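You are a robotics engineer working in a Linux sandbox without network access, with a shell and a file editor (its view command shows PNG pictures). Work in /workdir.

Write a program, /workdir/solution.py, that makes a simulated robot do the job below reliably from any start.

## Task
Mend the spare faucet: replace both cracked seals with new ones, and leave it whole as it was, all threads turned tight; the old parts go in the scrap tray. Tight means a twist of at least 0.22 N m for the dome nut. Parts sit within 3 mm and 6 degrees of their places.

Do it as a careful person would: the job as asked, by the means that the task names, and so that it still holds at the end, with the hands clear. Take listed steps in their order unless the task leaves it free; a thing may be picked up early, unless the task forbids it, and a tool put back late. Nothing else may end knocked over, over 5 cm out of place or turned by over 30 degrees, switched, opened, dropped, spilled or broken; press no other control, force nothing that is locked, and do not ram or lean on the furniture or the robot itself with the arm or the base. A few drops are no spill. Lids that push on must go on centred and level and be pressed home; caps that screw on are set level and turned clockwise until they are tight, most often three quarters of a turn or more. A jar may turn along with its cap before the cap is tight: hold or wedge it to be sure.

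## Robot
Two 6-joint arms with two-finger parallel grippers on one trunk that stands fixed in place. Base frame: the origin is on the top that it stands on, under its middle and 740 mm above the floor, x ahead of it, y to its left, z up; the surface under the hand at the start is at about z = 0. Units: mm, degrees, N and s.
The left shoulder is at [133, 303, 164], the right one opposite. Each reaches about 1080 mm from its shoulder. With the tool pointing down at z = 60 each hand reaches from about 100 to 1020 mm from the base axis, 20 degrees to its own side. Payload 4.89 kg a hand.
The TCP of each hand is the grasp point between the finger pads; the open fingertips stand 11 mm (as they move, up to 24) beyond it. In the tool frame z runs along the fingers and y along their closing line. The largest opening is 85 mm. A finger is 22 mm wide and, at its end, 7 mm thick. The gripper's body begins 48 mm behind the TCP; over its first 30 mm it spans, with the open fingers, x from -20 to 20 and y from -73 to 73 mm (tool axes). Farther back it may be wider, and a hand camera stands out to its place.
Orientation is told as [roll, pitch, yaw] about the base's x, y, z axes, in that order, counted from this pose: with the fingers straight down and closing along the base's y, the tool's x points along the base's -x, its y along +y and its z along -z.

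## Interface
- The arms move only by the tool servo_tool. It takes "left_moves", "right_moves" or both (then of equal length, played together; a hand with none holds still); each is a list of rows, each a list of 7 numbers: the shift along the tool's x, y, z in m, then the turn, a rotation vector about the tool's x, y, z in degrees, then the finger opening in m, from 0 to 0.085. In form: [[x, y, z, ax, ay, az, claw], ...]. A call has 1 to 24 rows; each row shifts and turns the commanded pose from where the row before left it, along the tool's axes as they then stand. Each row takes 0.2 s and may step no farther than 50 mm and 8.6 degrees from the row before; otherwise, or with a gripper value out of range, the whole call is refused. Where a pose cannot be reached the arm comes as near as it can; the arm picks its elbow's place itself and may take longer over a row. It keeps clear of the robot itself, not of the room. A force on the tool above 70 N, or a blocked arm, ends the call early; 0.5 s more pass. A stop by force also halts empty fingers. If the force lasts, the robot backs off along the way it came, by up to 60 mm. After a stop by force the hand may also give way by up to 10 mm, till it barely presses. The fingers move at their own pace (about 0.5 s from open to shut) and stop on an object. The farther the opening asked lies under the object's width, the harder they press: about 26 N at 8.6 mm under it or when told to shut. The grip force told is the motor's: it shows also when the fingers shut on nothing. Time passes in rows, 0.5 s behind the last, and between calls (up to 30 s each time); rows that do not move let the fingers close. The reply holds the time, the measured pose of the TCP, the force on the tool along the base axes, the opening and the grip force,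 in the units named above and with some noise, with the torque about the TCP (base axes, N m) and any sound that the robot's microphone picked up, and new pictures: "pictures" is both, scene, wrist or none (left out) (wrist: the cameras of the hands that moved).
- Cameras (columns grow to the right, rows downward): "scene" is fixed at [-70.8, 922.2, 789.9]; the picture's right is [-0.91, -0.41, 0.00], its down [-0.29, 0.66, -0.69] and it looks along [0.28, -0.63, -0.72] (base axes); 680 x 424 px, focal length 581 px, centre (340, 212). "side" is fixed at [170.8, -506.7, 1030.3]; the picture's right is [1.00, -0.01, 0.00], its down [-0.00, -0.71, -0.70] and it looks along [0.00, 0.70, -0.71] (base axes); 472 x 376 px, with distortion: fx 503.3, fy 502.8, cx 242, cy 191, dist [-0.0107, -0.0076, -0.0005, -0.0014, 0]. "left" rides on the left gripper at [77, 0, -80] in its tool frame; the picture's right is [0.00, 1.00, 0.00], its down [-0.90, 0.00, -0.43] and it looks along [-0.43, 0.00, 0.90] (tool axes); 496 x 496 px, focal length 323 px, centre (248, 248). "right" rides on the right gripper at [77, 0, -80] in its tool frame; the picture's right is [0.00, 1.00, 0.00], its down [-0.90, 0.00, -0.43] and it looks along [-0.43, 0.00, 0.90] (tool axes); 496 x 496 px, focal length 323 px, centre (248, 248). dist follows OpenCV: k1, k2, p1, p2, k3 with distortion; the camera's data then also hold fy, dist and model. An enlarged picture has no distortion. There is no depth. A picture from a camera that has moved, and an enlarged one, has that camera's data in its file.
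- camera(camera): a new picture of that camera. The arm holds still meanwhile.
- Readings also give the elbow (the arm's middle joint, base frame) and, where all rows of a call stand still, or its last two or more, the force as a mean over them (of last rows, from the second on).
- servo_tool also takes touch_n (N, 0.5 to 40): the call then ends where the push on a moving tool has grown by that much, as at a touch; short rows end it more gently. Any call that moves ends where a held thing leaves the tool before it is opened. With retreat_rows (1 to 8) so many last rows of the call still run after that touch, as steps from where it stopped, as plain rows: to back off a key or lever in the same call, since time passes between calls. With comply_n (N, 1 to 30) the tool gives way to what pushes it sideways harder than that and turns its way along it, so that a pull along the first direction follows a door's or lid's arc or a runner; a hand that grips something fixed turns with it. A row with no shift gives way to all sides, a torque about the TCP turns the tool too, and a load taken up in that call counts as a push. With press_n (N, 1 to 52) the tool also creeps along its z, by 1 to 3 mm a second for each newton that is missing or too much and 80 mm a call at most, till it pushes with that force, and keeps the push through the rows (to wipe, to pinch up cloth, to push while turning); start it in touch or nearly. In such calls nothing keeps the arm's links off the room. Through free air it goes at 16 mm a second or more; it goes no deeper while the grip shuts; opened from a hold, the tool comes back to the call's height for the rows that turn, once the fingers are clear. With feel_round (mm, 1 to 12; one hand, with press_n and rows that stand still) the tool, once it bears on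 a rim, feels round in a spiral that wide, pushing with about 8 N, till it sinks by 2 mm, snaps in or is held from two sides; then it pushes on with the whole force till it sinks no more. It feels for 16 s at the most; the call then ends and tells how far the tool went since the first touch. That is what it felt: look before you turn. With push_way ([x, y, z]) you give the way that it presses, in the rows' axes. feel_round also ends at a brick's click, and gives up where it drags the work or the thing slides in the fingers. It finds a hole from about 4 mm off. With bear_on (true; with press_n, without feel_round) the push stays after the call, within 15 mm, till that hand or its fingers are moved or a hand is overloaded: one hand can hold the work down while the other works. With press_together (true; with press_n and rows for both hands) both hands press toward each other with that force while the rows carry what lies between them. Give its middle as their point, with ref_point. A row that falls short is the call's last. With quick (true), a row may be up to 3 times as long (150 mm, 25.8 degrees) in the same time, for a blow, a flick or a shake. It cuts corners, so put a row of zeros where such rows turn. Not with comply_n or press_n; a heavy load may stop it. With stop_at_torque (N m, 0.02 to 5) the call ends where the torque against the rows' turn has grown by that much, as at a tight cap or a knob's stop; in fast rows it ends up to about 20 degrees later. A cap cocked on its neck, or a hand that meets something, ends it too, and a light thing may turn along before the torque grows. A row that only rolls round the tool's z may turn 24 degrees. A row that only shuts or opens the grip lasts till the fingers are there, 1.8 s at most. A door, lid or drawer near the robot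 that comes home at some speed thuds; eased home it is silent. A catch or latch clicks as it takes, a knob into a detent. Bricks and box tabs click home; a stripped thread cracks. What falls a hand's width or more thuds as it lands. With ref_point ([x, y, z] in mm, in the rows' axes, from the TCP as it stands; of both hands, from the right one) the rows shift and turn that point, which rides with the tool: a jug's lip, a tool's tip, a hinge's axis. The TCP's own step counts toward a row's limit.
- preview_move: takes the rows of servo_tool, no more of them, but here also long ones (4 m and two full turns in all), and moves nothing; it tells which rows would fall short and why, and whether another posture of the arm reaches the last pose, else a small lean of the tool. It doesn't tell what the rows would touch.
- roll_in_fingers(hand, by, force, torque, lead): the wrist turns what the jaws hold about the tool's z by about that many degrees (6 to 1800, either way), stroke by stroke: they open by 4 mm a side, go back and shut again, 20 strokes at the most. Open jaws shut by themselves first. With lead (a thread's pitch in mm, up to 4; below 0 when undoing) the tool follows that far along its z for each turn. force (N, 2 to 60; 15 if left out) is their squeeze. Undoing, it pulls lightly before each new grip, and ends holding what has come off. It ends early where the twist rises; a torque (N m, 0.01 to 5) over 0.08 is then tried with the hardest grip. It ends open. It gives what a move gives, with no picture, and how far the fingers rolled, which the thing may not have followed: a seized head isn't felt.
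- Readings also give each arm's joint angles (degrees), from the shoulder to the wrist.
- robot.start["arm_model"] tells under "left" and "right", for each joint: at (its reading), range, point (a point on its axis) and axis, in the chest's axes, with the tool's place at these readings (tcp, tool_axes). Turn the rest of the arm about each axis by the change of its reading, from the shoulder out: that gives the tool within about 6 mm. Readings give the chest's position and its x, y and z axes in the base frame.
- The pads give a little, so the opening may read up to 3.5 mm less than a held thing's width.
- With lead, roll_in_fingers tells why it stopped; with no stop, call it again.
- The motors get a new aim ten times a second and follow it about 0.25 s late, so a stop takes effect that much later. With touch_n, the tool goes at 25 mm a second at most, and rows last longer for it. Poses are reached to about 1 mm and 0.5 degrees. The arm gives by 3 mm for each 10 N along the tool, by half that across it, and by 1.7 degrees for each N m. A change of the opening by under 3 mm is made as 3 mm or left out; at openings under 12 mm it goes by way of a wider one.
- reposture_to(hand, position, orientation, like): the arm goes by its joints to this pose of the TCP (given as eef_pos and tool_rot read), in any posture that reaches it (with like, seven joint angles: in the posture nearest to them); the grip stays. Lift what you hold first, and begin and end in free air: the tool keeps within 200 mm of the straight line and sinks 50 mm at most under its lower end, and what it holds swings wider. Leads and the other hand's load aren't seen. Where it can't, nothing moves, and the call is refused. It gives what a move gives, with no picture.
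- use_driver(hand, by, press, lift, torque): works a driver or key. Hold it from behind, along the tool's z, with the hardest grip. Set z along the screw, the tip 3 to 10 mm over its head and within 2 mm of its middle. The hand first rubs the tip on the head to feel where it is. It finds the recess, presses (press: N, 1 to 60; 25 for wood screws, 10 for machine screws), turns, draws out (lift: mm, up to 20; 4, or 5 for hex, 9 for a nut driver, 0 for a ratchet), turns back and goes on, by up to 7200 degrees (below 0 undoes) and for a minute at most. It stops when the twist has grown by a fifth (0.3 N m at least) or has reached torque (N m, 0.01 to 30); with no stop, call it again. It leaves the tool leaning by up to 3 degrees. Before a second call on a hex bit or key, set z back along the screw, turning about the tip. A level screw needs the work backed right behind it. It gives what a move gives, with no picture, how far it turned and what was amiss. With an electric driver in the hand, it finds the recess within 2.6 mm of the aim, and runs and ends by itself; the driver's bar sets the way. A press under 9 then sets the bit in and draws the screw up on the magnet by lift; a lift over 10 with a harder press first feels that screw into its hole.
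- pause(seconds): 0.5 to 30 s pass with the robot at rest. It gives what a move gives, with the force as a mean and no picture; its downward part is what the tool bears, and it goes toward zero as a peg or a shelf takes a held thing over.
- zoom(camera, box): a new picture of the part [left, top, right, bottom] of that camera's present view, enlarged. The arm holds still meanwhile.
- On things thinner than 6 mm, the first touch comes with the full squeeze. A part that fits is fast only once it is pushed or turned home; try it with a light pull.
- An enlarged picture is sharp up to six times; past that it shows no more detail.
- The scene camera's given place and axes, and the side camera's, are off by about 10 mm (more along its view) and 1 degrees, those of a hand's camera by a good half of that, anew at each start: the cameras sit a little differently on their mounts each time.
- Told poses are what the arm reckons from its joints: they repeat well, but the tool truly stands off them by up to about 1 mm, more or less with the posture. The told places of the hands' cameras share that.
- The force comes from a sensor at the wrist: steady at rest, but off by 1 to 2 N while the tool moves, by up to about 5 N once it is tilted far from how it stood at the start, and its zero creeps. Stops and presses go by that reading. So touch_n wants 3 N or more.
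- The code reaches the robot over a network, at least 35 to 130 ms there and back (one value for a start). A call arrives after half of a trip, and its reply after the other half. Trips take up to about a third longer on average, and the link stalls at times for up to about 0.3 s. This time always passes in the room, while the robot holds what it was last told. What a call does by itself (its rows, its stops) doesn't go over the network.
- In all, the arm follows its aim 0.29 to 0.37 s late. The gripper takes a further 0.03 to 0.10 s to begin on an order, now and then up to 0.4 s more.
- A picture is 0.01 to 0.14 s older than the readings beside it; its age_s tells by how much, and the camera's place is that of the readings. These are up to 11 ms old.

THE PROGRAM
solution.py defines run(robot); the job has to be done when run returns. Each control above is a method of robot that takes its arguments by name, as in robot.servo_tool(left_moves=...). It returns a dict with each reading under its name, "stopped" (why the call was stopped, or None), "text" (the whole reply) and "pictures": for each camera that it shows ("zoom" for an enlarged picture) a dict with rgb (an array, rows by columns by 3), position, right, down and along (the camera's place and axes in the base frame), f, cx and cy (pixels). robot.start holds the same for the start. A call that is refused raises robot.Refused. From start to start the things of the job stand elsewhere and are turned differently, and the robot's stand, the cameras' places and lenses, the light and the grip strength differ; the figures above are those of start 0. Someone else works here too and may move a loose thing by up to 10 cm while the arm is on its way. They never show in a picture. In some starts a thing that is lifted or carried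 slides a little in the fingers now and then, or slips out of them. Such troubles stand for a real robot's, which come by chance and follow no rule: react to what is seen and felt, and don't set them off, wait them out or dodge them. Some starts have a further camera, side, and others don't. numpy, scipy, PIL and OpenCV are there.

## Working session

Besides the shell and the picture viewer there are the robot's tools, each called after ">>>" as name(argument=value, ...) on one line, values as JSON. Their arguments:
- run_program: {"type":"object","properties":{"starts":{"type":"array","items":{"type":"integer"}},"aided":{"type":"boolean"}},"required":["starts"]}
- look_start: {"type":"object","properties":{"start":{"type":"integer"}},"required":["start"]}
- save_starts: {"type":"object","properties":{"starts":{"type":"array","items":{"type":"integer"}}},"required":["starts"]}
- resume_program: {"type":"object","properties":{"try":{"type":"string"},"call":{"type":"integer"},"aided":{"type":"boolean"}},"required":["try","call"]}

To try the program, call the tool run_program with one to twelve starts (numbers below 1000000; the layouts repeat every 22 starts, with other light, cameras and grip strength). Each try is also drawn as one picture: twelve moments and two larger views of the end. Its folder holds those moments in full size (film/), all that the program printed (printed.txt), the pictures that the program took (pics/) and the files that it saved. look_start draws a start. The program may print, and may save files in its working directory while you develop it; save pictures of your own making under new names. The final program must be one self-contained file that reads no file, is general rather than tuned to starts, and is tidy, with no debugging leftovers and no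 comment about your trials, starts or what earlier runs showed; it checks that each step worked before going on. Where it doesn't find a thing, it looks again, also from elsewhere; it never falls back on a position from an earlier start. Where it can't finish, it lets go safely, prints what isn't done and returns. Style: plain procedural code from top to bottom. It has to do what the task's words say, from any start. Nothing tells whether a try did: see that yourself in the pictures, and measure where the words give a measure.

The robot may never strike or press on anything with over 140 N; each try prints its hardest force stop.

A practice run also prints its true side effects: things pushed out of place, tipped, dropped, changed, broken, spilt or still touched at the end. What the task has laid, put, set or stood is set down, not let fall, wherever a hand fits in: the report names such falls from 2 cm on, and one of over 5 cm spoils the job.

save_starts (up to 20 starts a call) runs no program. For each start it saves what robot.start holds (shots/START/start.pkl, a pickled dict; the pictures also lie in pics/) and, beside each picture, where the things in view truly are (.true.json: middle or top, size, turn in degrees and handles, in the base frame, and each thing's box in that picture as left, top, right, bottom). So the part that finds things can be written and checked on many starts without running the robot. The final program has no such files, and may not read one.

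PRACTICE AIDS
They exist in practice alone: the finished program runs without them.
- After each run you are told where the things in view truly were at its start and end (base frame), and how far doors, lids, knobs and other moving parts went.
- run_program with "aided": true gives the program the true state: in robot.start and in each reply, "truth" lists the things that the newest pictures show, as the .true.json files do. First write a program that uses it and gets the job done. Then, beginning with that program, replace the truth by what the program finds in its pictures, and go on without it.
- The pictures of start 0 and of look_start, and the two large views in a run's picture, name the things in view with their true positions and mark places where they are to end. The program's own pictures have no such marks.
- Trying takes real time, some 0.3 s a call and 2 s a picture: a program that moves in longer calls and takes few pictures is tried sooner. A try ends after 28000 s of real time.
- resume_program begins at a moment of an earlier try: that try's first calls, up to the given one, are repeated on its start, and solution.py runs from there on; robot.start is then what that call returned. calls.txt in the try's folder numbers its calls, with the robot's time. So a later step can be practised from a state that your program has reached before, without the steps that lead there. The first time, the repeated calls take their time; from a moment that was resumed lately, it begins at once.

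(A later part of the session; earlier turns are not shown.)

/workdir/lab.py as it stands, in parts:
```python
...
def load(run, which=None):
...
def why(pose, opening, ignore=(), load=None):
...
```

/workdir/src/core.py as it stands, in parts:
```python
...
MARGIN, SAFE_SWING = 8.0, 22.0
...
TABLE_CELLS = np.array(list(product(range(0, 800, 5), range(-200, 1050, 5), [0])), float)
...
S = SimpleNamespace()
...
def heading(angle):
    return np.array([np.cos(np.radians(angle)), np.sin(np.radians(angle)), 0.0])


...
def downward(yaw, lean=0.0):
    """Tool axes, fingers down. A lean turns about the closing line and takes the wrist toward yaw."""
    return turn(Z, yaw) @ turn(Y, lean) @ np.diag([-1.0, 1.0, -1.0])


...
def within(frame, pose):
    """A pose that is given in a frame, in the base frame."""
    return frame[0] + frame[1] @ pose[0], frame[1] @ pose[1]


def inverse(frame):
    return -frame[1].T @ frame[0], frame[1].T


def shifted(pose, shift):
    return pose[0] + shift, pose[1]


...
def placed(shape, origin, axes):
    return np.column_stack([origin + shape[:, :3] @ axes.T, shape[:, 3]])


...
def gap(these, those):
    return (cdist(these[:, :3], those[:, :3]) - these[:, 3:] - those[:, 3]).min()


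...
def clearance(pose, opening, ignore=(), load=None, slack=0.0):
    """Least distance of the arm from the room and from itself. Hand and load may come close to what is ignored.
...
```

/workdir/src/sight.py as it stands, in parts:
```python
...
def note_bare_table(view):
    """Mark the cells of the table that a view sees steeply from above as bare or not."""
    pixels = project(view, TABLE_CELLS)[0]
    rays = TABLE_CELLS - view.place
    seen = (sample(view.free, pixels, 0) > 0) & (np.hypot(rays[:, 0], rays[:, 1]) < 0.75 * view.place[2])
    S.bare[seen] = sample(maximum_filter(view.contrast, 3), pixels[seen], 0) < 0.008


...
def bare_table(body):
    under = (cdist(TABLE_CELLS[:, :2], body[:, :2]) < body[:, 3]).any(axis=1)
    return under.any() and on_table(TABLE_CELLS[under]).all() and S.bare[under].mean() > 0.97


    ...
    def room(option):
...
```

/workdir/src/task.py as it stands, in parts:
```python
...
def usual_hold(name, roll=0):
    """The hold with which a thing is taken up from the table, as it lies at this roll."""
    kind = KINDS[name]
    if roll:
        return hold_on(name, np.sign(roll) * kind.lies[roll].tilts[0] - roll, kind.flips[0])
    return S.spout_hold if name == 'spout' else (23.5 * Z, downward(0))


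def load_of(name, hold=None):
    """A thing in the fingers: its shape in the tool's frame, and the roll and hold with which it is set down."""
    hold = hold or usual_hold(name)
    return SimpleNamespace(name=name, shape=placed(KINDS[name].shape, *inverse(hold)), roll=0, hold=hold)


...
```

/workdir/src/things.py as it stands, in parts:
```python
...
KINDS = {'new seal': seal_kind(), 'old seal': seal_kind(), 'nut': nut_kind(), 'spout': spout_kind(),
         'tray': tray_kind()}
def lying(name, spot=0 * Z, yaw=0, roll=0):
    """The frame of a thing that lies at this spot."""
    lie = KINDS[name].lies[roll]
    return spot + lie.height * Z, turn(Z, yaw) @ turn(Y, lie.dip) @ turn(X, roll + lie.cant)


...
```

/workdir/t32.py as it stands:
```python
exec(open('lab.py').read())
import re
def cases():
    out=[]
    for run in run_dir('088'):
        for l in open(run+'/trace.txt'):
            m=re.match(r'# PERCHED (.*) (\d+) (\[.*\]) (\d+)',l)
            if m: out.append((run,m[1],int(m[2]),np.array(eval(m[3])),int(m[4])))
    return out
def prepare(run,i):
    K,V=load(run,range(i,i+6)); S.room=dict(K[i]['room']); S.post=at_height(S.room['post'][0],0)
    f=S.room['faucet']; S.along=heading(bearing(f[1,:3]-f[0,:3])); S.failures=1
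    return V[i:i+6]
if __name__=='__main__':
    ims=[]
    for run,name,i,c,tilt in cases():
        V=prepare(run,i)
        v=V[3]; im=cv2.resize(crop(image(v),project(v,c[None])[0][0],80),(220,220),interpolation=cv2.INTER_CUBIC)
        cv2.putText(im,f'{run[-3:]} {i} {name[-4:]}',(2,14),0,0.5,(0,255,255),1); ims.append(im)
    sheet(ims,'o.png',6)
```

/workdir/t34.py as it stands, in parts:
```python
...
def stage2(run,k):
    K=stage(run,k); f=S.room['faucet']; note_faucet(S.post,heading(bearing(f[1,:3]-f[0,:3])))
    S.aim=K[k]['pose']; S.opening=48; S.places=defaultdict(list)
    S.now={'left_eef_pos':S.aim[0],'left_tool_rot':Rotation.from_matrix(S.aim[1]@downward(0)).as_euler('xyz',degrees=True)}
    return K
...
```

```bash
cd /workdir && sed -n 805,834p runs/089_start198/trace.txt | cut -c1-250; echo; sed -n 707,760p runs/089_start199/trace.txt | cut -c1-220
```

```text
# == fit the upper new seal 0 1080.60
1086.9 p[286.7, 322.8, 410.2] r[4.2, -3.7, -30.3] F[0.4, 0.6, 0.5] T[-0.08, 0.08, -0.01] w29.2/0.1 q-8.5 e[-0.1, 0.6, 0.4]   | stops so far: 1, the hardest at 70 N
1092.5 p[68.8, 128.7, 419.2] r[2.2, 25.0, 143.5] F[0.5, 1.9, -1.1] T[-0.26, 0.05, -0.06] w29.2/0.1 q71.8 e[0.7, -0.4, 0.1]   | stops so far: 1, the hardest at 70 N
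1094.5 p[54.2, 126.8, 234.5] r[-0.1, 25.5, 135.2] F[0.3, 1.9, -0.4] T[-0.24, 0.03, -0.05] w29.2/0.2 q75.1 e[0.6, -0.6, -0.1]   | stops so far: 1, the hardest at 70 N
# view 96 [54.2, 126.8, 234.5]
#   sight new seal [[[150.00, 237.00], 0, 0, 0.74, 0, 1], [[115.00, 271.00], 0, 0, 0.49, 0, 1], [[148.00, 233.00], 160, 90, 0.52, 0, 1]]
1097.2 p[114.7, 66.1, 322.7] r[0.0, 10.8, 135.2] F[0.3, 1.5, -0.3] T[-0.23, 0.04, -0.04] w29.2/0.0 q61.4 e[0.8, -1.0, 0.0]   | stops so far: 1, the hardest at 70 N
# view 97 [114.7, 66.1, 322.7]
#   sight new seal [[[148.00, 239.00], 0, 0, 0.70, 0, 1], [[115.00, 271.00], 0, 0, 0.63, 0, 1], [[117.00, 263.00], 198, 90, 0.64, 0, 1]]
1100.6 p[-4.0, 186.3, 304.9] r[0.2, 40.4, 135.2] F[0.1, 3.3, -0.2] T[-0.37, 0.01, -0.15] w29.2/0.0 q106.1 e[1.0, 0.4, 0.4]   | stops so far: 1, the hardest at 70 N
# view 98 [-4.0, 186.3, 304.9]
#   sight new seal [[[115.00, 270.00], 0, 0, 0.65, 0, 1], [[149.00, 237.00], 0, 0, 0.64, 0, 1], [[201.00, 240.00], 249, 90, 0.49, 0, 1]]
1107.2 p[83.2, 135.8, 300.0] r[15.1, -24.0, -69.0] F[-0.2, 1.8, -0.5] T[-0.26, -0.02, -0.05] w29.2/0.1 q71.9 e[0.7, 0.3, -0.1]   | stops so far: 1, the hardest at 70 N
1112.7 p[220.3, 121.7, 318.2] r[-14.8, 19.3, 97.8] F[-0.4, 2.0, -1.1] T[-0.31, -0.07, -0.04] w29.2/0.0 q36.0 e[0.2, 0.7, 0.2]   | stops so far: 1, the hardest at 70 N
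1114.6 p[254.1, 127.8, 324.6] r[0.0, 25.4, 135.1] F[0.4, 1.8, -0.7] T[-0.27, 0.05, -0.05] w29.2/0.1 q28.7 e[0.5, 0.4, -0.0]   | stops so far: 1, the hardest at 70 N
# view 99 [254.1, 127.8, 324.6]
#   sight new seal [[[147.00, 238.00], 0, 0, 0.74, 0, 1], [[113.00, 271.00], 0, 0, 0.62, 0, 1], [[113.00, 274.00], 34, 90, 0.60, 0, 1]]
1121.2 p[186.0, 195.0, 319.3] r[4.6, -19.3, -25.3] F[1.1, 0.8, 0.4] T[-0.09, 0.19, -0.03] w29.2/0.0 q38.7 e[0.5, 0.0, 0.1]   | stops so far: 1, the hardest at 70 N
1126.1 p[145.0, 267.3, 324.9] r[-0.2, 25.6, -165.3] F[1.1, 0.2, 1.5] T[-0.03, 0.23, 0.04] w29.2/0.0 q47.2 e[0.5, 0.6, 0.3]   | stops so far: 1, the hardest at 70 N
# view 100 [145.0, 267.3, 324.9]
#   sight new seal [[[148.00, 236.00], 0, 0, 0.52, 0, 1], [[114.00, 269.00], 0, 0, 0.51, 0, 1], [[186.00, 247.00], 0, 0, 0.44, 0, 1]]
1130.6 p[-135.2, 246.2, 305.3] r[0.0, 40.6, -165.3] F[1.6, 0.2, 2.9] T[-0.05, 0.47, 0.09] w29.2/0.0 q129.2 e[0.3, 0.9, 0.8]   | stops so far: 1, the hardest at 70 N
# view 101 [-135.2, 246.2, 305.3]
#   sight new seal [[[117.00, 270.00], 0, 0, 0.69, 0, 1], [[152.00, 235.00], 0, 0, 0.63, 0, 1], [[142.00, 235.00], 92, 90, 0.56, 0, 1]]
1133.8 p[-154.1, 111.0, 324.2] r[-0.3, 25.4, 165.2] F[0.9, 1.6, 0.8] T[-0.18, 0.2, -0.07] w29.2/0.0 q119.6 e[1.4, -0.7, -0.4]   | stops so far: 1, the hardest at 70 N
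# view 102 [-154.1, 111.0, 324.2]
#   sight new seal [[[116.00, 271.00], 0, 0, 0.69, 0, 1], [[108.00, 265.00], 128, 90, 0.61, 0, 1], [[-63.00, -44.00], 200, 90, 0.59, 1, 0]]
# TROUBLE the new seal is nowhere to be seen [-154.1, 111.0, 324.2]
# == fit the upper new seal 1 1133.80
# TROUBLE there is no clear way for the arm [-154.1, 111.0, 324.2]

# deck trouble
1066.2 p[247.3, 673.5, 186.1] r[0.1, -0.2, -80.0] F[0.4, 0.0, -1.2] T[-0.03, 0.02, 0.04] w40.1/44.5 q-78.9 e[0.3, -0.6, 0.6] {'touch_n': 25}  | head pan, tilt: [31.2, 60.5]
1069.5 p[247.3, 673.4, 186.1] r[0.1, -0.3, -80.0] F[0.3, 0.0, -1.1] T[-0.02, 0.02, 0.05] w40.1/45.1 q-78.9 e[0.3, -0.7, 0.6] {'touch_n': 25}  | head pan, tilt: [31.2, 60.5]
1072.8 p[247.3, 673.4, 186.1] r[0.1, -0.3, -80.0] F[0.4, 0.0, -1.2] T[-0.03, 0.03, 0.04] w40.1/45.1 q-78.9 e[0.3, -0.7, 0.6] {'touch_n': 25}  | head pan, tilt: [31.2, 60.5]
1080.9 p[247.8, 673.9, 71.4] r[0.1, -0.3, -80.0] F[0.1, 0.2, 0.9] T[-0.02, -0.06, 0.05] w40.1/44.7 q-78.8 e[0.8, -0.2, 2.8] {'touch_n': 4} stopped in row 24 (left hand): the force on the tool changed by as muc | head pan
1082.1 p[247.8, 673.8, 71.4] r[0.1, -0.2, -80.0] F[-0.2, 0.2, 0.4] T[-0.05, -0.06, 0.05] w44.8/0.0 q-78.8 e[0.0, -0.1, 0.0]   | head pan, tilt: [31.2, 60.5]
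1083.3 p[247.8, 673.8, 71.4] r[0.1, -0.3, -80.0] F[0.1, -0.2, 0.3] T[0.0, -0.05, 0.05] w53.6/0.1 q-78.8 e[0.0, -0.1, 0.0]   | head pan, tilt: [31.2, 60.5]
1084.4 p[246.8, 673.3, 121.3] r[0.1, -0.2, -80.0] F[-0.2, -0.2, -0.5] T[0.0, -0.06, 0.04] w53.6/0.1 q-78.9 e[-0.9, -0.8, -0.1]   | head pan, tilt: [31.2, 60.5]
1086.0 p[246.9, 672.8, 230.1] r[0.1, -0.2, -80.0] F[-0.2, -0.5, -0.6] T[0.05, -0.08, 0.03] w53.6/0.1 q-78.9 e[0.1, -0.5, 0.1]   | head pan, tilt: [31.2, 60.5]
1088.0 p[255.9, 640.5, 235.2] r[0.3, 25.6, -75.0] F[-1.1, 0.2, 0.6] T[-0.07, -0.2, -0.06] w53.6/0.1 q-60.4 e[-0.2, 0.3, 0.6]   | head pan, tilt: [31.2, 60.5]
# view 79 [255.9, 640.5, 235.2]
#   sight nut [[[296.00, 536.00], 341, 90, 0.35, 0, 0], [[63.00, 528.00], 299, 90, 0.28, 1, 1], [[300.00, 544.00], 356, 90, 0.27, 0, 0]]
1091.3 p[387.4, 642.9, 160.7] r[-0.2, 25.3, -75.0] F[-1.1, 0.1, 0.6] T[-0.07, -0.21, -0.05] w53.6/0.1 q-40.1 e[0.6, 0.5, 0.1]   | head pan, tilt: [31.2, 60.5]
# view 80 [387.4, 642.9, 160.7]
1093.4 p[366.8, 717.1, 159.5] r[0.0, -4.6, -75.2] F[0.4, 0.4, -0.1] T[-0.09, 0.0, 0.05] w53.6/0.0 q-64.1 e[-0.1, 0.3, 0.7]   | head pan, tilt: [31.2, 60.5]
# view 81 [366.8, 717.1, 159.5]
#   sight nut [[[394.00, 675.00], 102, 90, 0.07, 1, 1], [[409.00, 644.00], 0, 180, 0.08, 1, 1], [[378.00, 663.00], 126, 90, 0.06, 1, 1]]
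1096.7 p[277.5, 561.1, 304.9] r[0.1, 40.3, -75.0] F[-0.7, 0.1, 0.9] T[-0.09, -0.15, -0.1] w53.6/0.0 q-29.0 e[-0.0, 0.9, 0.4]   | head pan, tilt: [31.2, 60.5]
# view 82 [277.5, 561.1, 304.9]
#   sight nut [[[243.00, 449.00], 36, 90, 0.34, 1, 1], [[261.00, 457.00], 4, 90, 0.29, 1, 1], [[226.00, 435.00], 37, 90, 0.25, 0, 1]]
1100.8 p[256.9, 407.7, 177.1] r[0.0, 25.4, -74.9] F[-0.9, 0.2, 0.9] T[-0.07, -0.17, -0.04] w53.6/0.1 q-5.6 e[-0.4, -0.0, 0.2]   | head pan, tilt: [31.2, 60.5]
# view 83 [256.9, 407.7, 177.1]
1106.6 p[270.5, 437.4, 171.2] r[7.4, -8.4, 101.6] F[-0.6, -0.2, 0.2] T[0.0, -0.14, 0.02] w53.6/0.1 q-30.3 e[-0.4, 0.2, 0.3]   | head pan, tilt: [31.2, 60.5]
1110.3 p[284.3, 462.8, 175.1] r[0.1, -4.6, -149.9] F[-0.1, 0.2, -0.2] T[-0.05, -0.05, 0.03] w53.6/0.1 q-45.2 e[-0.3, 0.2, 0.1]   | head pan, tilt: [31.2, 60.5]
# view 84 [284.3, 462.8, 175.1]
#   sight nut [[[223.00, 430.00], 43, 90, 0.25, 0, 1], [[245.00, 424.00], 229, 90, 0.20, 0, 1], [[240.00, 458.00], 203, 90, 0.20, 1, 0]]
1113.2 p[370.2, 614.6, 161.2] r[0.0, 25.4, -150.0] F[0.3, 0.0, -0.5] T[0.02, -0.07, 0.06] w53.6/0.1 q-63.5 e[-0.2, 0.1, 0.6]   | head pan, tilt: [31.2, 60.5]
# view 85 [370.2, 614.6, 161.2]
1115.3 p[437.3, 653.7, 158.8] r[0.0, -4.4, -150.3] F[-0.4, -0.4, -0.1] T[0.01, -0.09, 0.05] w53.6/0.0 q-48.6 e[0.2, 0.7, 0.0]   | head pan, tilt: [31.2, 60.5]
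# view 86 [437.3, 653.7, 158.8]
#   sight nut [[[415.00, 625.00], 27, 90, 0.09, 1, 1], [[386.00, 611.00], 0, 180, 0.11, 1, 1], [[374.00, 628.00], 336, 90, 0.07, 1, 1]]
1121.5 p[368.6, 627.3, 160.7] r[16.1, -1.7, 27.0] F[-0.6, 0.1, 0.4] T[-0.02, -0.11, 0.01] w53.6/0.0 q-45.1 e[0.4, 0.2, 0.2]   | head pan, tilt: [31.2, 60.5]
1125.0 p[328.0, 614.8, 160.9] r[0.2, 25.6, -74.9] F[-0.2, 0.1, 0.5] T[-0.04, -0.09, -0.01] w53.6/0.1 q-43.3 e[0.4, 1.1, 0.3]   | head pan, tilt: [31.2, 60.5]
# view 87 [328.0, 614.8, 160.9]
1127.2 p[307.0, 687.0, 159.0] r[-0.3, -4.5, -75.0] F[-0.2, 0.0, -0.3] T[-0.01, -0.07, 0.05] w53.6/0.1 q-70.5 e[-0.6, -1.1, 0.2]   | head pan, tilt: [31.2, 60.5]
# view 88 [307.0, 687.0, 159.0]
#   sight nut [[[294.00, 631.00], 365, 90, 0.17, 0, 0], [[300.00, 646.00], 357, 90, 0.14, 0, 0], [[322.00, 672.00], 276, 90, 0.11, 1, 1]]
1133.3 p[294.4, 711.2, 259.9] r[-6.2, -0.2, 111.7] F[-0.4, 0.6, -0.1] T[-0.1, -0.1, 0.01] w53.6/0.1 q-75.6 e[0.1, 1.1, -0.2]   | head pan, tilt: [31.2, 60.5]
1137.0 p[282.5, 710.1, 322.3] r[0.1, 10.5, -135.0] F[-0.3, 0.5, -0.2] T[-0.06, -0.08, 0.0] w53.6/0.1 q-78.2 e[0.0, 0.6, -0.4]   | head pan, tilt: [31.2, 60.5]
# view 89 [282.5, 710.1, 322.3]
#   sight nut [[[165.00, 525.00], 266, 90, 0.29, 1, 1], [[181.00, 520.00], 268, 90, 0.28, 1, 1], [[86.00, 528.00], 88, 90, 0.26, 1, 1]]
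1141.0 p[298.9, 700.4, 160.4] r[0.3, 25.4, -119.8] F[-0.1, 0.0, 0.4] T[-0.02, -0.04, 0.04] w53.6/0.1 q-75.9 e[0.7, 0.8, -0.2]   | head pan, tilt: [31.2, 60.5]
# view 90 [298.9, 700.4, 160.4]
1143.4 p[346.2, 760.4, 158.1] r[0.4, -4.3, -135.1] F[-0.2, 0.4, 0.0] T[-0.07, -0.07, 0.06] w53.6/0.1 q-66.8 e[0.8, 0.8, -0.7]   | head pan, tilt: [31.2, 60.5]
# view 91 [346.2, 760.4, 158.1]
#   sight nut [[[300.00, 722.00], 356, 90, 0.27, 0, 0], [[325.00, 715.00], 348, 90, 0.20, 1, 1], [[317.00, 738.00], 351, 90, 0.19, 1, 1]]
1146.2 p[416.5, 656.6, 324.6] r[-0.2, 25.3, -149.7] F[-0.3, 0.6, -0.7] T[-0.07, -0.11, 0.0] w53.6/0.2 q-58.8 e[-0.2, 0.1, -0.0]   | head pan, tilt: [31.2, 60.5]
# view 92 [416.5, 656.6, 324.6]
#   sight nut [[[203.00, 604.00], 0, 0, 0.79, 0, 1], [[201.00, 608.00], 101, 90, 0.50, 0, 0], [[202.00, 606.00], 0, 180, 0.51, 0, 1]]
1153.7 p[328.0, 461.0, 218.2] r[10.6, -11.1, 28.9] F[0.2, -0.3, 0.3] T[0.04, -0.03, 0.03] w53.6/0.0 q-27.7 e[0.2, 0.1, 0.6]   | head pan, tilt: [31.2, 60.5]
1157.7 p[237.3, 413.0, 161.0] r[-0.3, 25.9, -89.9] F[-0.2, 0.2, 0.9] T[-0.07, -0.07, 0.01] w53.6/0.1 q-7.2 e[-0.0, -0.2, 0.4]   | head pan, tilt: [31.2, 60.5]
# view 93 [237.3, 413.0, 161.0]
1163.6 p[260.3, 420.0, 167.3] r[6.3, -8.2, 82.2] F[-0.4, 0.0, 0.4] T[-0.02, -0.11, 0.03] w53.6/0.1 q-27.0 e[-0.1, -0.4, 0.5]   | head pan, tilt: [31.2, 60.5]
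1166.3 p[273.5, 427.0, 158.9] r[0.2, -4.7, 150.1] F[-0.6, 0.5, 0.3] T[-0.08, -0.11, 0.05] w53.6/0.0 q-34.9 e[-0.1, -0.3, 0.1]   | head pan, tilt: [31.2, 60.5]
```

```bash
cd /workdir && cat lab.py; cat t34.py | head -80
```

```text
import pickle, sys, glob, json, time, os
from PIL import Image
for f in ('core','things','motion','sight','task'): exec(open(f'src/{f}.py').read())
np.set_printoptions(precision=1, suppress=True, linewidth=200)
def log(*a): pass
def trace(o): pass
def named(T, name): return [t for t in T if t['name'] == name]
def cen(t): return np.array(t.get('centre',t.get('top')),float)
def run_dir(k): return sorted(glob.glob(f'runs/{k}*'))
def load(run, which=None):
    K=pickle.load(open(f'{run}/views.pkl','rb')); S.mount_error=K[-1]['mount']; S.shoulder=np.array([60,420,164.1]); S.room=K[-1]['room']
    F=[f for f in sorted(glob.glob(f'{run}/pics/*_left.png'), key=lambda f:int(os.path.basename(f).split('_')[0])) if not f.endswith('/000_left.png')]
    if len(F)>len(K):
        P=[np.array(json.load(open(f[:-4]+'.json'))['position']) for f in F]; G=[]; j=0
        for k in K:
            while np.abs(P[j]-k['picture']['position']).max()>0.15: j+=1
            G.append(F[j]); j+=1
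        F=G
    V=[]
    for i,(k,f) in enumerate(zip(K,F)):
        k['file']=f
        if which is None or i in which:
            k['picture']['rgb']=np.array(Image.open(f).convert('RGB')); V.append(view_of(k['picture'],k['pose'],k['opening']))
        else: V.append(None)
    return K,V
def image(v): return np.clip(np.exp(v.light)-20,0,255).astype(np.uint8)[...,::-1].copy()
def draw(v,outline,origin,yaw,im=None,col=(0,255,0)):
    if im is None: im=image(v)
    o=turned(outline,turn(Z,yaw),origin); px,sc=project(v,o[:,:3]); w=project(v,o[:,:3]+o[:,3:6])[0]-px; w/=abs(w); px=px+1j*w*sc*o[:,6]
    for p in px:
        if abs(p)<2000: cv2.circle(im,(int(round(p.real)),int(round(p.imag))),1,col,-1)
    return im
def sheet(ims,out,cols=4,size=None):
    ims=[cv2.resize(i,(size,size),interpolation=cv2.INTER_AREA if size<i.shape[0] else cv2.INTER_CUBIC) if size else i for i in ims]
    ims+= [np.zeros_like(ims[0])]*(-len(ims)%cols)
    cv2.imwrite(out,np.vstack([np.hstack(ims[i:i+cols]) for i in range(0,len(ims),cols)]))
def crop(im,p,r):
    big=cv2.copyMakeBorder(im,600,600,600,600,cv2.BORDER_CONSTANT); x,y=int(np.clip(p.real,-300,800))+600,int(np.clip(p.imag,-300,800))+600
    return big[y-r:y+r,x-r:x+r].copy()
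def why(pose, opening, ignore=(), load=None):
    joints = joints_for(pose)
    if joints is None: return 'noIK'
    near, arm = arm_shape(joints)
    fingers, hand = (placed(shape, *pose) for shape in hand_shape(opening))
    moving = np.vstack([fingers, hand] + ([] if load is None else [placed(load, *pose)]))
    d={'self':gap(moving, near) - 24,'table':(hand[:, 2] - hand[:, 3]).min()}
    for name, shape in S.room.items():
        for part,b in (('shoulder',arm[:2]),('upper',arm[2:13]),('far',arm[13:])): d[name+'/'+part]=gap(b,shape)
        if name not in ignore: d[name+'/hand']=gap(moving,shape)
    return [(k,round(v)) for k,v in sorted(d.items(),key=lambda kv:kv[1])[:3]], round(joints[0])
def stage(run,k=-1):
    K,V=load(run,()); S.room=dict(K[k]['room']); S.post=at_height(S.room['post'][0],0); S.failures=0; S.home=S.spout_yaw=-114.; S.load=None
    S.now={'left_eef_pos':[300,400,300],'left_tool_rot':[0,0,0]}; return K
def truth_of(start):
    T={}
    for f in sorted(glob.glob(f'shots/{start}/pics/*.true.json')):
        for t in json.load(open(f))['things']:
            if t['name']=='leaflet' and cen(t)[1]<0: continue
            T.setdefault((t['name'],tuple(np.round(cen(t)[:2]/20))),t)
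    return list(T.values())
def stage_truth(start, shift=(0,0,0)):
    T=truth_of(start); S.room={}; S.places=defaultdict(list); S.shoulder=np.array([60,420,164.1]); note_surroundings()
    S.post=at_height(cen(named(T,'dome nut')[0]),0); note_faucet(S.post,Y); S.failures=0; S.home=-114.; S.load=None; note_spout(-114.)
    l=min(named(T,'leaflet'),key=lambda t:flat_distance(cen(t),S.post)); corners=at_height(cen(l),0)+shift+LEAFLET@turn(Z,l['yaw']).T
    S.room['leaflet'] = np.vstack([balls(foot, top, 14, 20) for foot, top in zip(np.linspace(corners[0], corners[1], 22), np.linspace(corners[3], corners[2], 22))])
    t=named(T,'fix scrap')[0]; note_loose('tray',at_height(cen(t),0),t['yaw'])
    S.now={'left_eef_pos':[300,400,300],'left_tool_rot':[0,0,0]}; return T
def located(name, runs=('055','056','058','059','06','07','08','09')):
    out=[]
    for run in sorted(r for p in runs for r in run_dir(p)):
        if not os.path.exists(run+'/trace.txt') or not os.path.exists(run+'/views.pkl'): continue
        views=[]
        for l in open(run+'/trace.txt'):
            if l.startswith('# view'): views.append(int(l.split()[2]))
            if l.startswith('# located '+name): out.append((run,views[-3:]))
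    return out
TRUE_NAMES = {'new seal': 'seal', 'old seal': 'cracked seal', 'nut': 'dome nut', 'spout': 'swivel spout', 'tray': 'fix scrap'}

CAM_AXES = np.array([[0,1,0],[-np.cos(np.radians(CAMERA_LEAN)),0,-np.sin(np.radians(CAMERA_LEAN))],[-np.sin(np.radians(CAMERA_LEAN)),0,np.cos(np.radians(CAMERA_LEAN))]]).T
def plain_views(run, shoulder=(60,420,164.1), opening=85):
    """views of a run without views.pkl"""
    S.mount_error=np.zeros(6); S.shoulder=np.array(shoulder,float); S.room={}; S.failures=0; S.load=None
    F=[f for f in sorted(glob.glob(f'{run}/pics/*_left.png'), key=lambda f:int(os.path.basename(f).split('_')[0])) if not f.endswith('/000_left.png')]
    V=[]
    for f in F:
        p=json.load(open(f[:-4]+'.json')); p['rgb']=np.array(Image.open(f).convert('RGB'))
        ca=np.column_stack([p['right'],p['down'],p['along']]); ax=ca@CAM_AXES.T
        u,_,vt=np.linalg.svd(ax); ax=u@vt
        pose=np.array(p['position'])-ax@CAMERA_PLACE, ax
        v=view_of(p,pose,opening); v.file=f; v.pose=pose; V.append(v)
    return V
exec(open('lab.py').read())
import traceback
class Done(Exception): pass
def follow(poses,**o):
    if min(arm_room(pose) for pose in poses) < min(0, arm_room(S.aim)) - 2: raise Trouble('arm would touch')
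    S.aim=poses[-1]; return False
def check_load(): pass
def stage2(run,k):
    K=stage(run,k); f=S.room['faucet']; note_faucet(S.post,heading(bearing(f[1,:3]-f[0,:3])))
    S.aim=K[k]['pose']; S.opening=48; S.places=defaultdict(list)
    S.now={'left_eef_pos':S.aim[0],'left_tool_rot':Rotation.from_matrix(S.aim[1]@downward(0)).as_euler('xyz',degrees=True)}
    return K
if __name__=='__main__':
    for run,k,p in (('runs/088_start195',31,[176.8,660.8,0]),('runs/088_start193',37,[218,457,0]),('runs/088_start192',25,[196,518,0])):
        for f in range(6):
            stage2(run,k); S.failures=f
            try:
                pose=table_grip(np.array(p,float),5,48,(),(0,15,25,35,45),fingertip(30)-5)
                pose=shifted(pose,11*np.hypot(*pose[1][:2,2])*Z)
                print(run[-3:],f,pose[0],pose[1][:,2],why(pose,48),why(shifted(pose,75*Z),48),np.round(joints_for(pose)),np.round(joints_for(S.aim)),end=' ')
                travel(shifted(pose,75*Z)); print('ok')
            except Trouble as t: print(run[-3:],f,t)
```

```bash
cd /workdir && cat > t38.py <<'EOF'
exec(open('t34.py').read().split("if __name__")[0])
def stage3(run,k):
    K,V=load(run,range(k+1)); stage2(run,k)
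    S.bare=np.zeros(len(TABLE_CELLS),bool)
    for v in V[:k+1]: note_bare_table(v)
    return K,V
if __name__=='__main__':
    K,V=stage3('runs/089_start199',78)
    print(S.room.keys(), S.bare.mean())
    name='nut'; S.failures=1
    frame=lying('nut',np.array([247,674,40.]),0,180); pose=(np.array([247,673.6,71.7]),downward(-80))
    S.aim=shifted(pose,50*Z)
    ld=load_of(name, within(inverse(frame), pose)); ld.roll=180; S.load=ld
    things = np.vstack(list(S.room.values()))
    rows=[]
    for reach in range(140,400,30):
        for way in range(105,-106,-15):
            spot=S.post+reach*heading(way)
            best=None
            for yaw in range(-180,180,30):
                fr=lying(name,spot,yaw,180); body=placed(KINDS[name].shape,*fr)+[0,0,0,22]
                ap=gap(body,things)-10
                if ap<MARGIN or not bare_table(body): continue
                ps=[within(fr,h) for h in (ld.hold,usual_hold(name,180))]
                c=[min(clearance(shifted(p,up*Z),54) for up in (0,60)) for p in ps]
                if best is None or min(c)>min(best[0]): best=(c,yaw,why(ps[0],54),why(ps[1],54))
            if best: rows.append((spot,best))
    print(len(rows))
    for r in sorted(rows,key=lambda r:-min(r[1][0]))[:5]: print(r)
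EOF
python t38.py; grep -n "TROUBLE\|GREMLIN\|==\|located\|roll over\|park\|laid\|in tray" runs/089_start202/trace.txt | cut -c1-200; cat runs/089_start199/printed.txt
```

```text
dict_keys(['walls', 'mast', 'faucet', 'post', 'leaflet', 'tray', 'spout']) 0.7419
55
(array([389.9, 656.4,   0. ]), ([np.float64(37.17471317284783), np.float64(0.248205120076598)], -180, ([('leaflet/hand', 37), ('faucet/hand', 48), ('post/hand', 55)], -55), ([('table', 0), ('faucet/hand', 41), ('spout/shoulder', 47)], -67)))
(array([394.6, 620.2,   0. ]), ([np.float64(15.318182723742709), np.float64(0.248205120076598)], -180, ([('leaflet/hand', 15), ('faucet/hand', 52), ('post/hand', 55)], -51), ([('table', 0), ('faucet/hand', 46), ('spout/shoulder', 51)], -65)))
(array([374.9, 740.4,   0. ]), ([np.float64(33.95307448169592), np.float64(0.248205120076598)], -180, ([('faucet/hand', 34), ('spout/shoulder', 56), ('table', 57)], -63), ([('table', 0), ('faucet/hand', 29), ('spout/shoulder', 37)], -72)))
(array([401.9, 705.2,   0. ]), ([np.float64(56.69999999999999), np.float64(0.248205120076598)], -180, ([('table', 57), ('faucet/hand', 58), ('tray/shoulder', 61)], -57), ([('table', 0), ('spout/shoulder', 45), ('faucet/hand', 52)], -68)))
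(array([418.9, 664.2,   0. ]), ([np.float64(27.585656975048522), np.float64(0.248205120076598)], -180, ([('leaflet/hand', 28), ('table', 57), ('tray/shoulder', 60)], -52), ([('table', 0), ('spout/shoulder', 52), ('tray/shoulder', 61)], -65)))
1:# == take the right arm aside 0 0.00
2:# == get the left arm ready 0 2.80
3:# == look over the table 0 2.80
53:# == find the scrap tray 0 52.40
62:# located tray [219.1, 294.3, 0.0] 255.81 0 0.74 [TRUE, [219.00, 295.00, 4.00], 76.00, None]
64:# in tray []
65:# == note where the spout points 0 69.40
79:# == ease the dome nut 0 83.40
111:# == swivel the spout aside 0 124.40
129:# == take the dome nut off 0 150.00
217:# park nut [481.5, 746.0, 0.0] 30
219:# GREMLIN nut [30.5, 44.8, 194.6]
223:# TROUBLE the nut is not in the fingers [285.6, 564.4, 194.5]
228:# == take the dome nut off 1 268.70
252:# located nut [320.4, 563.2, 0.0] 0.00 180 0.53 [TRUE, [321.00, 564.00, 14.00], -146.00, 180]
253:# roll over [0, 30, 45, 90]
261:# TROUBLE there is no room for the hand [340.4, 583.4, 82.6]
271:# == take the dome nut off 2 341.30
301:# located nut [333.4, 575.6, 0.0] 0.00 180 0.56 [TRUE, [334.00, 577.00, 14.00], -146.00, 180]
302:# roll over [50, 0, 120, -90]
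309:# park nut [417.8, 682.4, 0.0] -90
315:# laid at -0.81
327:# located nut [417.9, 685.6, 0.0] 269.00 90 0.38 [TRUE, [405.00, 687.00, 20.00], -91.00, 90]
328:# roll over [33, 0, 269.00, 90]
336:# park nut [481.5, 746.0, 0.0] 90
343:# laid at 2.14
355:# located nut [480.0, 749.5, 0.0] 0.00 0 0.28 [TRUE, [481.00, 747.00, 14.00], 14.00, 0]
356:# == scrap the upper cracked seal 0 454.40
367:# located tray [219.4, 294.4, 0.0] 255.31 0 0.70 [TRUE, [219.00, 295.00, 4.00], 76.00, None]
369:# in tray []
383:# laid at -0.07
388:# == take the spout off 0 499.60
397:# park spout [345.8, 857.8, 0.0] 0
402:# laid at -0.89
406:# == scrap the lower cracked seal 0 531.60
416:# located tray [218.5, 293.8, 0.0] 76.00 0 0.66 [TRUE, [219.00, 294.00, 4.00], 76.00, None]
418:# in tray [[220.7, 273.3, 0.0]]
430:# GREMLIN old seal [10.3, -145.0, 135.3]
434:# TROUBLE the old seal is not in the fingers [265.6, 374.8, 135.3]
439:# == scrap the lower cracked seal 1 576.40
455:# located tray [218.5, 293.4, 0.0] 255.71 0 0.65 [TRUE, [219.00, 294.00, 4.00], 76.00, None]
457:# in tray [[220.8, 273.0, 0.0], [232.1, 320.2, 0.0]]
458:# == fit the lower new seal 0 596.70
467:# located new seal [105.0, 58.7, 0.0] 0.00 0 0.70 [TRUE, [106.00, 59.00, 5.00], -153.00, 0]
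498:# == put the spout on 0 654.60
509:# located spout [344.5, 856.9, 0.0] 0.31 0 0.54 [TRUE, [423.00, 859.00, 28.00], 0.00, 13]
595:# == fit the upper new seal 0 776.20
606:# located new seal [146.2, 155.2, 0.0] 0.00 0 0.76 [TRUE, [147.00, 155.00, 5.00], -96.00, 0]
669:# == put the dome nut on 0 864.80
678:# located nut [481.9, 750.4, 0.0] 0.00 0 0.38 [TRUE, [481.00, 747.00, 14.00], 14.00, 0]
691:# GREMLIN nut [153.4, 177.4, 145.2]
695:# TROUBLE the nut is not in the fingers [408.8, 697.2, 145.2]
698:# == put the dome nut on 1 893.30
722:# located nut [414.9, 708.0, 0.0] 0.00 0 0.41 [TRUE, [413.00, 704.00, 14.00], -34.00, 0]
803:# == tighten the dome nut 0 1031.90
935:# == check the scrap tray 0 1193.00
944:# located tray [219.7, 296.4, 0.0] 255.95 0 0.63 [TRUE, [219.00, 294.00, 4.00], 76.00, None]
946:# in tray [[219.2, 271.8, 0.0], [229.9, 318.6, 0.0]]
947:# == take the hand away 0 1200.70
Trying to scrap the lower cracked seal: the old seal is not in the fingers
Trying to fit the lower new seal: the new seal is not in the fingers
Trying to fit the lower new seal: the fingers did not pass the seal
Trying to put the dome nut on: the nut is not in the fingers
TOO LONG
```

```bash
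cd /workdir && ls runs/089_start202; cat runs/089_start202/printed.txt; grep -l "old seal is not in the fingers" runs/*/printed.txt | tr '\n' ' '; echo; cat runs/08[0-6]*/printed.txt runs/07*/printed.txt| sort | uniq -c | sort -rn | head -40
```

```text
calls.txt
film
film.png
pics
printed.txt
solution.py
trace.txt
views.pkl
Trying to take the dome nut off: the nut is not in the fingers
Trying to take the dome nut off: there is no room for the hand
Trying to scrap the lower cracked seal: the old seal is not in the fingers
Trying to put the dome nut on: the nut is not in the fingers
The faucet is mended.
runs/085_start162/printed.txt runs/085_start164/printed.txt runs/085_start172/printed.txt runs/085_start173/printed.txt runs/089_start175/printed.txt runs/089_start180/printed.txt runs/089_start182/printed.txt runs/089_start198/printed.txt runs/089_start199/printed.txt runs/089_start202/printed.txt runs/089_start203/printed.txt runs/089_start204/printed.txt runs/089_start205/printed.txt runs/089_start206/printed.txt 
     57 The faucet is mended.
      9 Trying to take the spout off: the spout is not in the fingers
      9 Trying to fit the lower new seal: the new seal is not in the fingers
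      8 Trying to put the spout on: the spout is not in the fingers
      6 found 94
      6 Trying to put the dome nut on: the nut is not in the fingers
      6 Trying to fit the upper new seal: the new seal is nowhere to be seen
      6 Trying to fit the upper new seal: the arm could not get there
      6 Trying to fetch: there is no room for the hand
      5 found 0
      5 Trying to topple: the spout is not in the fingers
      5 Trying to take the spout off: there is no clear way for the arm
      5 Trying to scrap the lower cracked seal: there is no room for the hand
      5 Trying to put the spout on: there is no room for the hand
      5 Trying to put the spout on: the spout does not go home
      5 Trying to probe: the spout is nowhere to be seen
      5 Trying to measure: the arm would touch something
      5 Trying to insert (4, 0, 0): the arm would touch something
      5 Trying to fit the lower new seal: there is no room for the hand
      4 Trying to scrap the lower cracked seal: the fingers did not pass down the post
      3 Trying to take the dome nut off: the nut is not in the fingers
      3 Trying to scrap the lower cracked seal: the old seal is not in the fingers
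      3 Trying to drop 135: the spout is not in the fingers
      3 Trying to drop 128: the spout is not in the fingers
      2 [ (90, -180.0) 90 179 ] Trying to tip: there is no room for the hand
      2 [ (88, 88.0) 90 89 ] Trying to tip: there is no room for the hand
      2 Trying to scrap the upper cracked seal: the old seal is nowhere to be seen
      2 Trying to put the dome nut on: the nut does not go over the stud
      2 Trying to fit the upper new seal: the new seal is not in the fingers
      2 Trying to drop 145: the spout is not in the fingers
      2 Trying to drop 140: there is no room for the hand
      2 Trying to drop 140: the spout is not in the fingers
      2 Trying to drop 135: there is no room for the hand
      2 Trying to drop 135: the spout is nowhere to be seen
      2 Trying to drop 126: the spout is not in the fingers
      2 Trying to drop 125: there is no room for the hand
      2 Trying to drop 125: the spout is not in the fingers
      2 Trying to drop 122: the spout is not in the fingers
      2 TOO LONG
      2 Not done: fit the upper new seal; put the dome nut on; tighten the dome nut; check the scrap tray; take the hand away
```

```bash
cd /workdir && cat t37.py; grep -h "  deck" runs/089*/trace.txt runs/088*/trace.txt | sed 's/\.00//g; s/, /,/g' | cut -c1-190 | awk 'NR<=90'
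```

```text
exec(open('t32.py').read().replace("__name__=='__main__'","0"))
exec(open('t34.py').read().replace("__name__=='__main__'","0").replace("exec(open('lab.py').read())",""))
def take_up(pose,o,s): S.opening=o; travel(drawn_back(pose,60)); S.aim=pose; S.got=pose
def lift_load(*a): pass
def park(): pass
def true_place(*a): return ''
for run,name,i,c,tilt in cases():
    V=prepare(run,i); stage2(run,i); S.failures=1
    views_of_post=lambda: V[:3]
    look_at=lambda *a,**k: V[3]
    fit=spot_on_deck(name)
    if not fit: print(run[-3:],i,name,'not seen'); continue
    try:
        move_to_room(name,fit); p=S.got
        print(run[-3:],i,name,fit.roll,tilt,round(fit.worth,2),'err',round(flat_distance(fit.middle,c),1),'lean',round(np.degrees(np.arccos(-p[1][2,2]))),'handles',round(gap(placed(np.vstack(hand_shape(KINDS[name].opening)),*p),S.handles)),why(p,KINDS[name].opening,('faucet',)))
    except Trouble as t: print(run[-3:],i,name,t)
#   deck old seal [[[250,535],0,0,0.63],[[252,542],6,90,0.53],[[287,484],89,90,0.51]] [TRUE,[338,443,5],-34,0]
#   deck new seal [[[250,535],0,0,0.78],[[270,488],134,90,0.70],[[283,432],82,90,0.55]] [TRUE,[255,520,49],120,1]
#   deck new seal [[[245,534],0,0,0.84],[[277,485],130,90,0.60],[[253,547],346,90,0.52]] [TRUE,[255,520,49],119,0]
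#   deck new seal [[[244,502],0,0,0.55],[[274,509],243,90,0.47],[[252,485],184,90,0.46]] [TRUE,[255,520,49],119,0]
#   deck new seal [[[243,500],161,90,0.55],[[252,497],166,90,0.54],[[245,497],0,0,0.48]] [TRUE,[255,520,49],119,1]
#   deck new seal [[[242,515],0,0,0.66],[[242,500],162,90,0.60],[[231,517],85,90,0.47]] [TRUE,[255,520,49],119,1]
#   deck old seal [[[249,535],0,0,0.60],[[248,541],18,90,0.55],[[267,479],0,0,0.48]] [TRUE,[312,430,17],69,90]
#   deck old seal [[[245,536],0,0,0.77],[[254,552],0,90,0.53],[[239,470],92,90,0.50]] [TRUE,[312,430,17],69,90]
#   deck old seal [[[245,531],0,0,0.60],[[244,505],0,0,0.45],[[227,557],92,90,0.42]] [TRUE,[312,430,17],69,90]
#   deck old seal [[[246,502],0,0,0.50],[[281,526],267,90,0.47],[[240,505],147,90,0.47]] [TRUE,[312,430,17],69,90]
#   deck old seal [[[240,612],0,0,0.91],[[274,557],275,90,0.72],[[236,610],120,90,0.67]] [TRUE,[362,485,5],-8,0]
#   deck new seal [[[239,618],0,0,0.73],[[253,644],9,90,0.72],[[284,625],91,90,0.55]] [TRUE,[713,557,5],-137,180]
#   deck new seal [[[258,593],355,90,0.74],[[286,590],87,90,0.70],[[246,630],0,0,0.65]] [TRUE,[713,557,5],-137,180]
#   deck new seal [[[247,608],0,0,0.84],[[258,580],182,90,0.77],[[284,583],89,90,0.65]] [TRUE,[713,557,5],-137,180]
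#   deck new seal [[[257,598],1,90,0.72],[[250,601],0,0,0.70],[[232,618],91,90,0.66]] [TRUE,[713,557,5],-137,180]
#   deck new seal [[[261,604],0,0,0.88],[[230,608],85,90,0.74],[[239,588],272,90,0.63]] [TRUE,[713,557,5],-137,180]
#   deck old seal [[[249,536],0,0,0.98],[[277,497],318,90,0.71],[[266,461],0,0,0.68]] [TRUE,[332,465,5],177,180]
#   deck old seal [[[244,534],0,0,0.97],[[251,493],187,90,0.74],[[251,548],348,90,0.66]] [TRUE,[332,465,5],177,180]
#   deck old seal [[[243,534],0,0,0.97],[[287,567],90,90,0.83],[[275,483],136,90,0.72]] [TRUE,[461,725,5],-94,180]
#   deck old seal [[[243,502],0,0,0.61],[[286,490],299,90,0.54],[[233,504],131,90,0.52]] [TRUE,[239,257,5],48,180]
#   deck old seal [[[284,490],145,90,0.64],[[239,504],149,90,0.57],[[251,548],357,90,0.55]] [TRUE,[418,682,5],-87,180]
#   deck new seal [[[248,535],0,0,0.85],[[253,543],8,90,0.73],[[266,461],0,0,0.63]] [TRUE,[204,466,18],-75,116]
#   deck old seal [[[238,614],0,0,0.76],[[251,642],11,90,0.73],[[284,629],89,90,0.62]] [TRUE,[363,583,5],-40,0]
#   deck new seal [[[238,614],0,0,0.74],[[253,643],11,90,0.71],[[284,636],86,90,0.60]] [TRUE,[414,601,17],-80,90]
#   deck new seal [[[243,608],0,0,0.74],[[267,588],0,0,0.65],[[260,592],-6,90,0.64]] [TRUE,[412,617,17],-82,90]
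#   deck new seal [[[268,588],0,0,0.77],[[259,595],-7,90,0.66],[[267,557],0,0,0.57]] [TRUE,[412,617,17],-82,90]
#   deck nut [[[247,674],0,180,1.22],[[261,573],179,90,0.71],[[250,661],216,90,0.71]] [TRUE,[247,674,54],103,180]
#   deck nut [[[247,674],0,180,1.29],[[242,678],38,90,0.64],[[252,664],213,90,0.61]] [TRUE,[247,674,54],103,180]
#   deck nut [[[260,532],282,90,0.61],[[287,495],204,90,0.43],[[261,470],0,180,0.33]] [TRUE,[322,596,14],153,0]
#   deck new seal [[[249,537],0,0,0.90],[[285,558],90,90,0.61],[[286,436],90,90,0.58]] [TRUE,[169,466,17],42,90]
#   deck new seal [[[246,534],0,0,0.86],[[289,471],90,90,0.62],[[247,478],270,90,0.56]] [TRUE,[169,466,17],42,90]
#   deck new seal [[[265,498],181,90,0.49],[[279,525],272,90,0.47],[[248,499],0,0,0.44]] [TRUE,[169,466,17],42,90]
#   deck new seal [[[242,503],150,90,0.51],[[281,487],273,90,0.45],[[278,524],267,90,0.40]] [TRUE,[169,466,17],42,90]
#   deck nut [[[276,489],199,90,0.64],[[285,449],21,90,0.60],[[258,474],196,90,0.50]] [TRUE,[321,609,14],-29,0]
#   deck new seal [[[250,534],0,0,0.83],[[254,450],356,90,0.67],[[284,563],91,90,0.58]] [TRUE,[314,443,16],-118,135]
#   deck new seal [[[246,533],0,0,0.94],[[248,477],269,90,0.65],[[254,547],357,90,0.61]] [TRUE,[314,443,16],-118,135]
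#   deck new seal [[[239,505],146,90,0.54],[[254,544],-9,90,0.51],[[244,501],0,0,0.51]] [TRUE,[314,443,16],-118,135]
#   deck new seal [[[251,533],0,0,0.98],[[282,491],304,90,0.78],[[264,480],121,90,0.71]] [TRUE,[255,520,49],-15,1]
#   deck new seal [[[245,533],0,0,0.97],[[249,471],0,0,0.69],[[288,479],286,90,0.66]] [TRUE,[255,520,49],-16,1]
#   deck new seal [[[253,547],-2,90,0.62],[[247,470],0,0,0.56],[[245,499],155,90,0.54]] [TRUE,[255,520,49],-16,1]
#   deck new seal [[[241,502],158,90,0.70],[[283,483],296,90,0.60],[[276,510],247,90,0.54]] [TRUE,[255,520,49],-16,1]
#   deck new seal [[[242,500],159,90,0.78],[[255,450],0,90,0.63],[[274,476],121,90,0.60]] [TRUE,[255,520,49],-16,1]
#   deck nut [[[283,482],208,90,0.51],[[275,477],217,90,0.50],[[279,552],164,90,0.34]] [TRUE,[321,564,14],-146,180]
#   deck nut [[[282,487],201,90,0.55],[[238,474],89,90,0.45],[[246,476],0,180,0.40]] [TRUE,[334,577,14],-146,180]
#   deck nut [[[253,472],0,180,0.40],[[245,469],188,90,0.35],[[263,468],55,90,0.33]] [TRUE,[334,577,14],-146,180]
#   deck nut [[[285,489],203,90,0.47],[[265,478],210,90,0.45],[[285,454],227,90,0.37]] [TRUE,[413,704,14],-34,0]
#   deck old seal [[[247,535],0,0,1.14],[[253,542],12,90,0.84],[[286,534],89,90,0.72]] [TRUE,[334,480,5],-105,0]
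#   deck new seal [[[247,535],0,0,1.10],[[253,542],11,90,0.86],[[285,422],87,90,0.68]] [TRUE,[58,274,5],-44,0]
#   deck nut [[[284,497],208,90,0.53],[[283,538],4,90,0.52],[[265,472],0,180,0.46]] [TRUE,[649,494,14],90,0]
#   deck nut [[[264,472],0,180,0.44],[[264,472],0,180,0.44],[[260,471],67,90,0.44]] [TRUE,[649,494,14],90,0]
#   deck nut [[[282,538],5,90,0.56],[[285,497],211,90,0.46],[[261,471],0,180,0.44]] [TRUE,[428,621,14],-90,0]
#   deck nut [[[263,469],74,90,0.48],[[260,472],0,180,0.45],[[260,472],0,180,0.45]] [TRUE,[428,621,14],-90,0]
#   deck nut [[[263,580],0,90,0.70],[[244,571],180,90,0.69],[[284,563],2,90,0.63]] [TRUE,[724,549,20],-71,87]
#   deck old seal [[[241,609],0,0,0.92],[[237,608],118,90,0.72],[[245,576],95,90,0.71]] [TRUE,[320,573,5],-91,0]
#   deck new seal [[[241,616],0,0,0.81],[[257,643],7,90,0.71],[[284,634],89,90,0.55]] [TRUE,[333,39,5],118,0]
#   deck old seal [[[244,606],0,0,0.75],[[285,613],88,90,0.63],[[236,604],139,90,0.63]] [TRUE,[551,796,17],24,90]
#   deck nut [[[243,681],40,90,1.32],[[253,669],220,90,1.10],[[246,580],179,90,0.65]] [TRUE,[251,670,60],-140,90]
#   deck nut [[[243,681],41,90,1.34],[[253,669],220,90,1.11],[[253,681],0,180,0.62]] [TRUE,[251,670,60],-140,90]
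#   deck old seal [[[248,534],0,0,0.90],[[283,546],90,90,0.60],[[266,460],0,0,0.54]] [TRUE,[420,431,5],-38,0]
#   deck old seal [[[245,534],0,0,0.94],[[287,562],90,90,0.71],[[288,472],92,90,0.62]] [TRUE,[420,431,5],-38,0]
#   deck old seal [[[242,528],0,0,0.62],[[243,501],0,0,0.60],[[238,504],147,90,0.59]] [TRUE,[420,431,5],-38,0]
#   deck old seal [[[257,497],174,90,0.59],[[241,525],0,0,0.58],[[247,498],0,0,0.53]] [TRUE,[420,431,5],-38,0]
#   deck old seal [[[241,501],155,90,0.62],[[245,496],0,0,0.54],[[264,497],184,90,0.52]] [TRUE,[391,555,5],-140,0]
#   deck new seal [[[248,534],0,0,1],[[286,504],323,90,0.70],[[284,543],91,90,0.59]] [TRUE,[255,521,49],-119,1]
#   deck new seal [[[248,534],0,0,0.98],[[281,495],145,90,0.66],[[266,460],0,0,0.61]] [TRUE,[255,521,49],-119,1]
#   deck nut [[[284,498],40,90,0.44],[[261,467],68,90,0.40],[[266,472],0,180,0.39]] [TRUE,[-5,755,20],87,107]
#   deck nut [[[263,469],77,90,0.38],[[260,472],0,180,0.38],[[262,467],0,0,0.98]] [TRUE,[-5,755,20],87,107]
```

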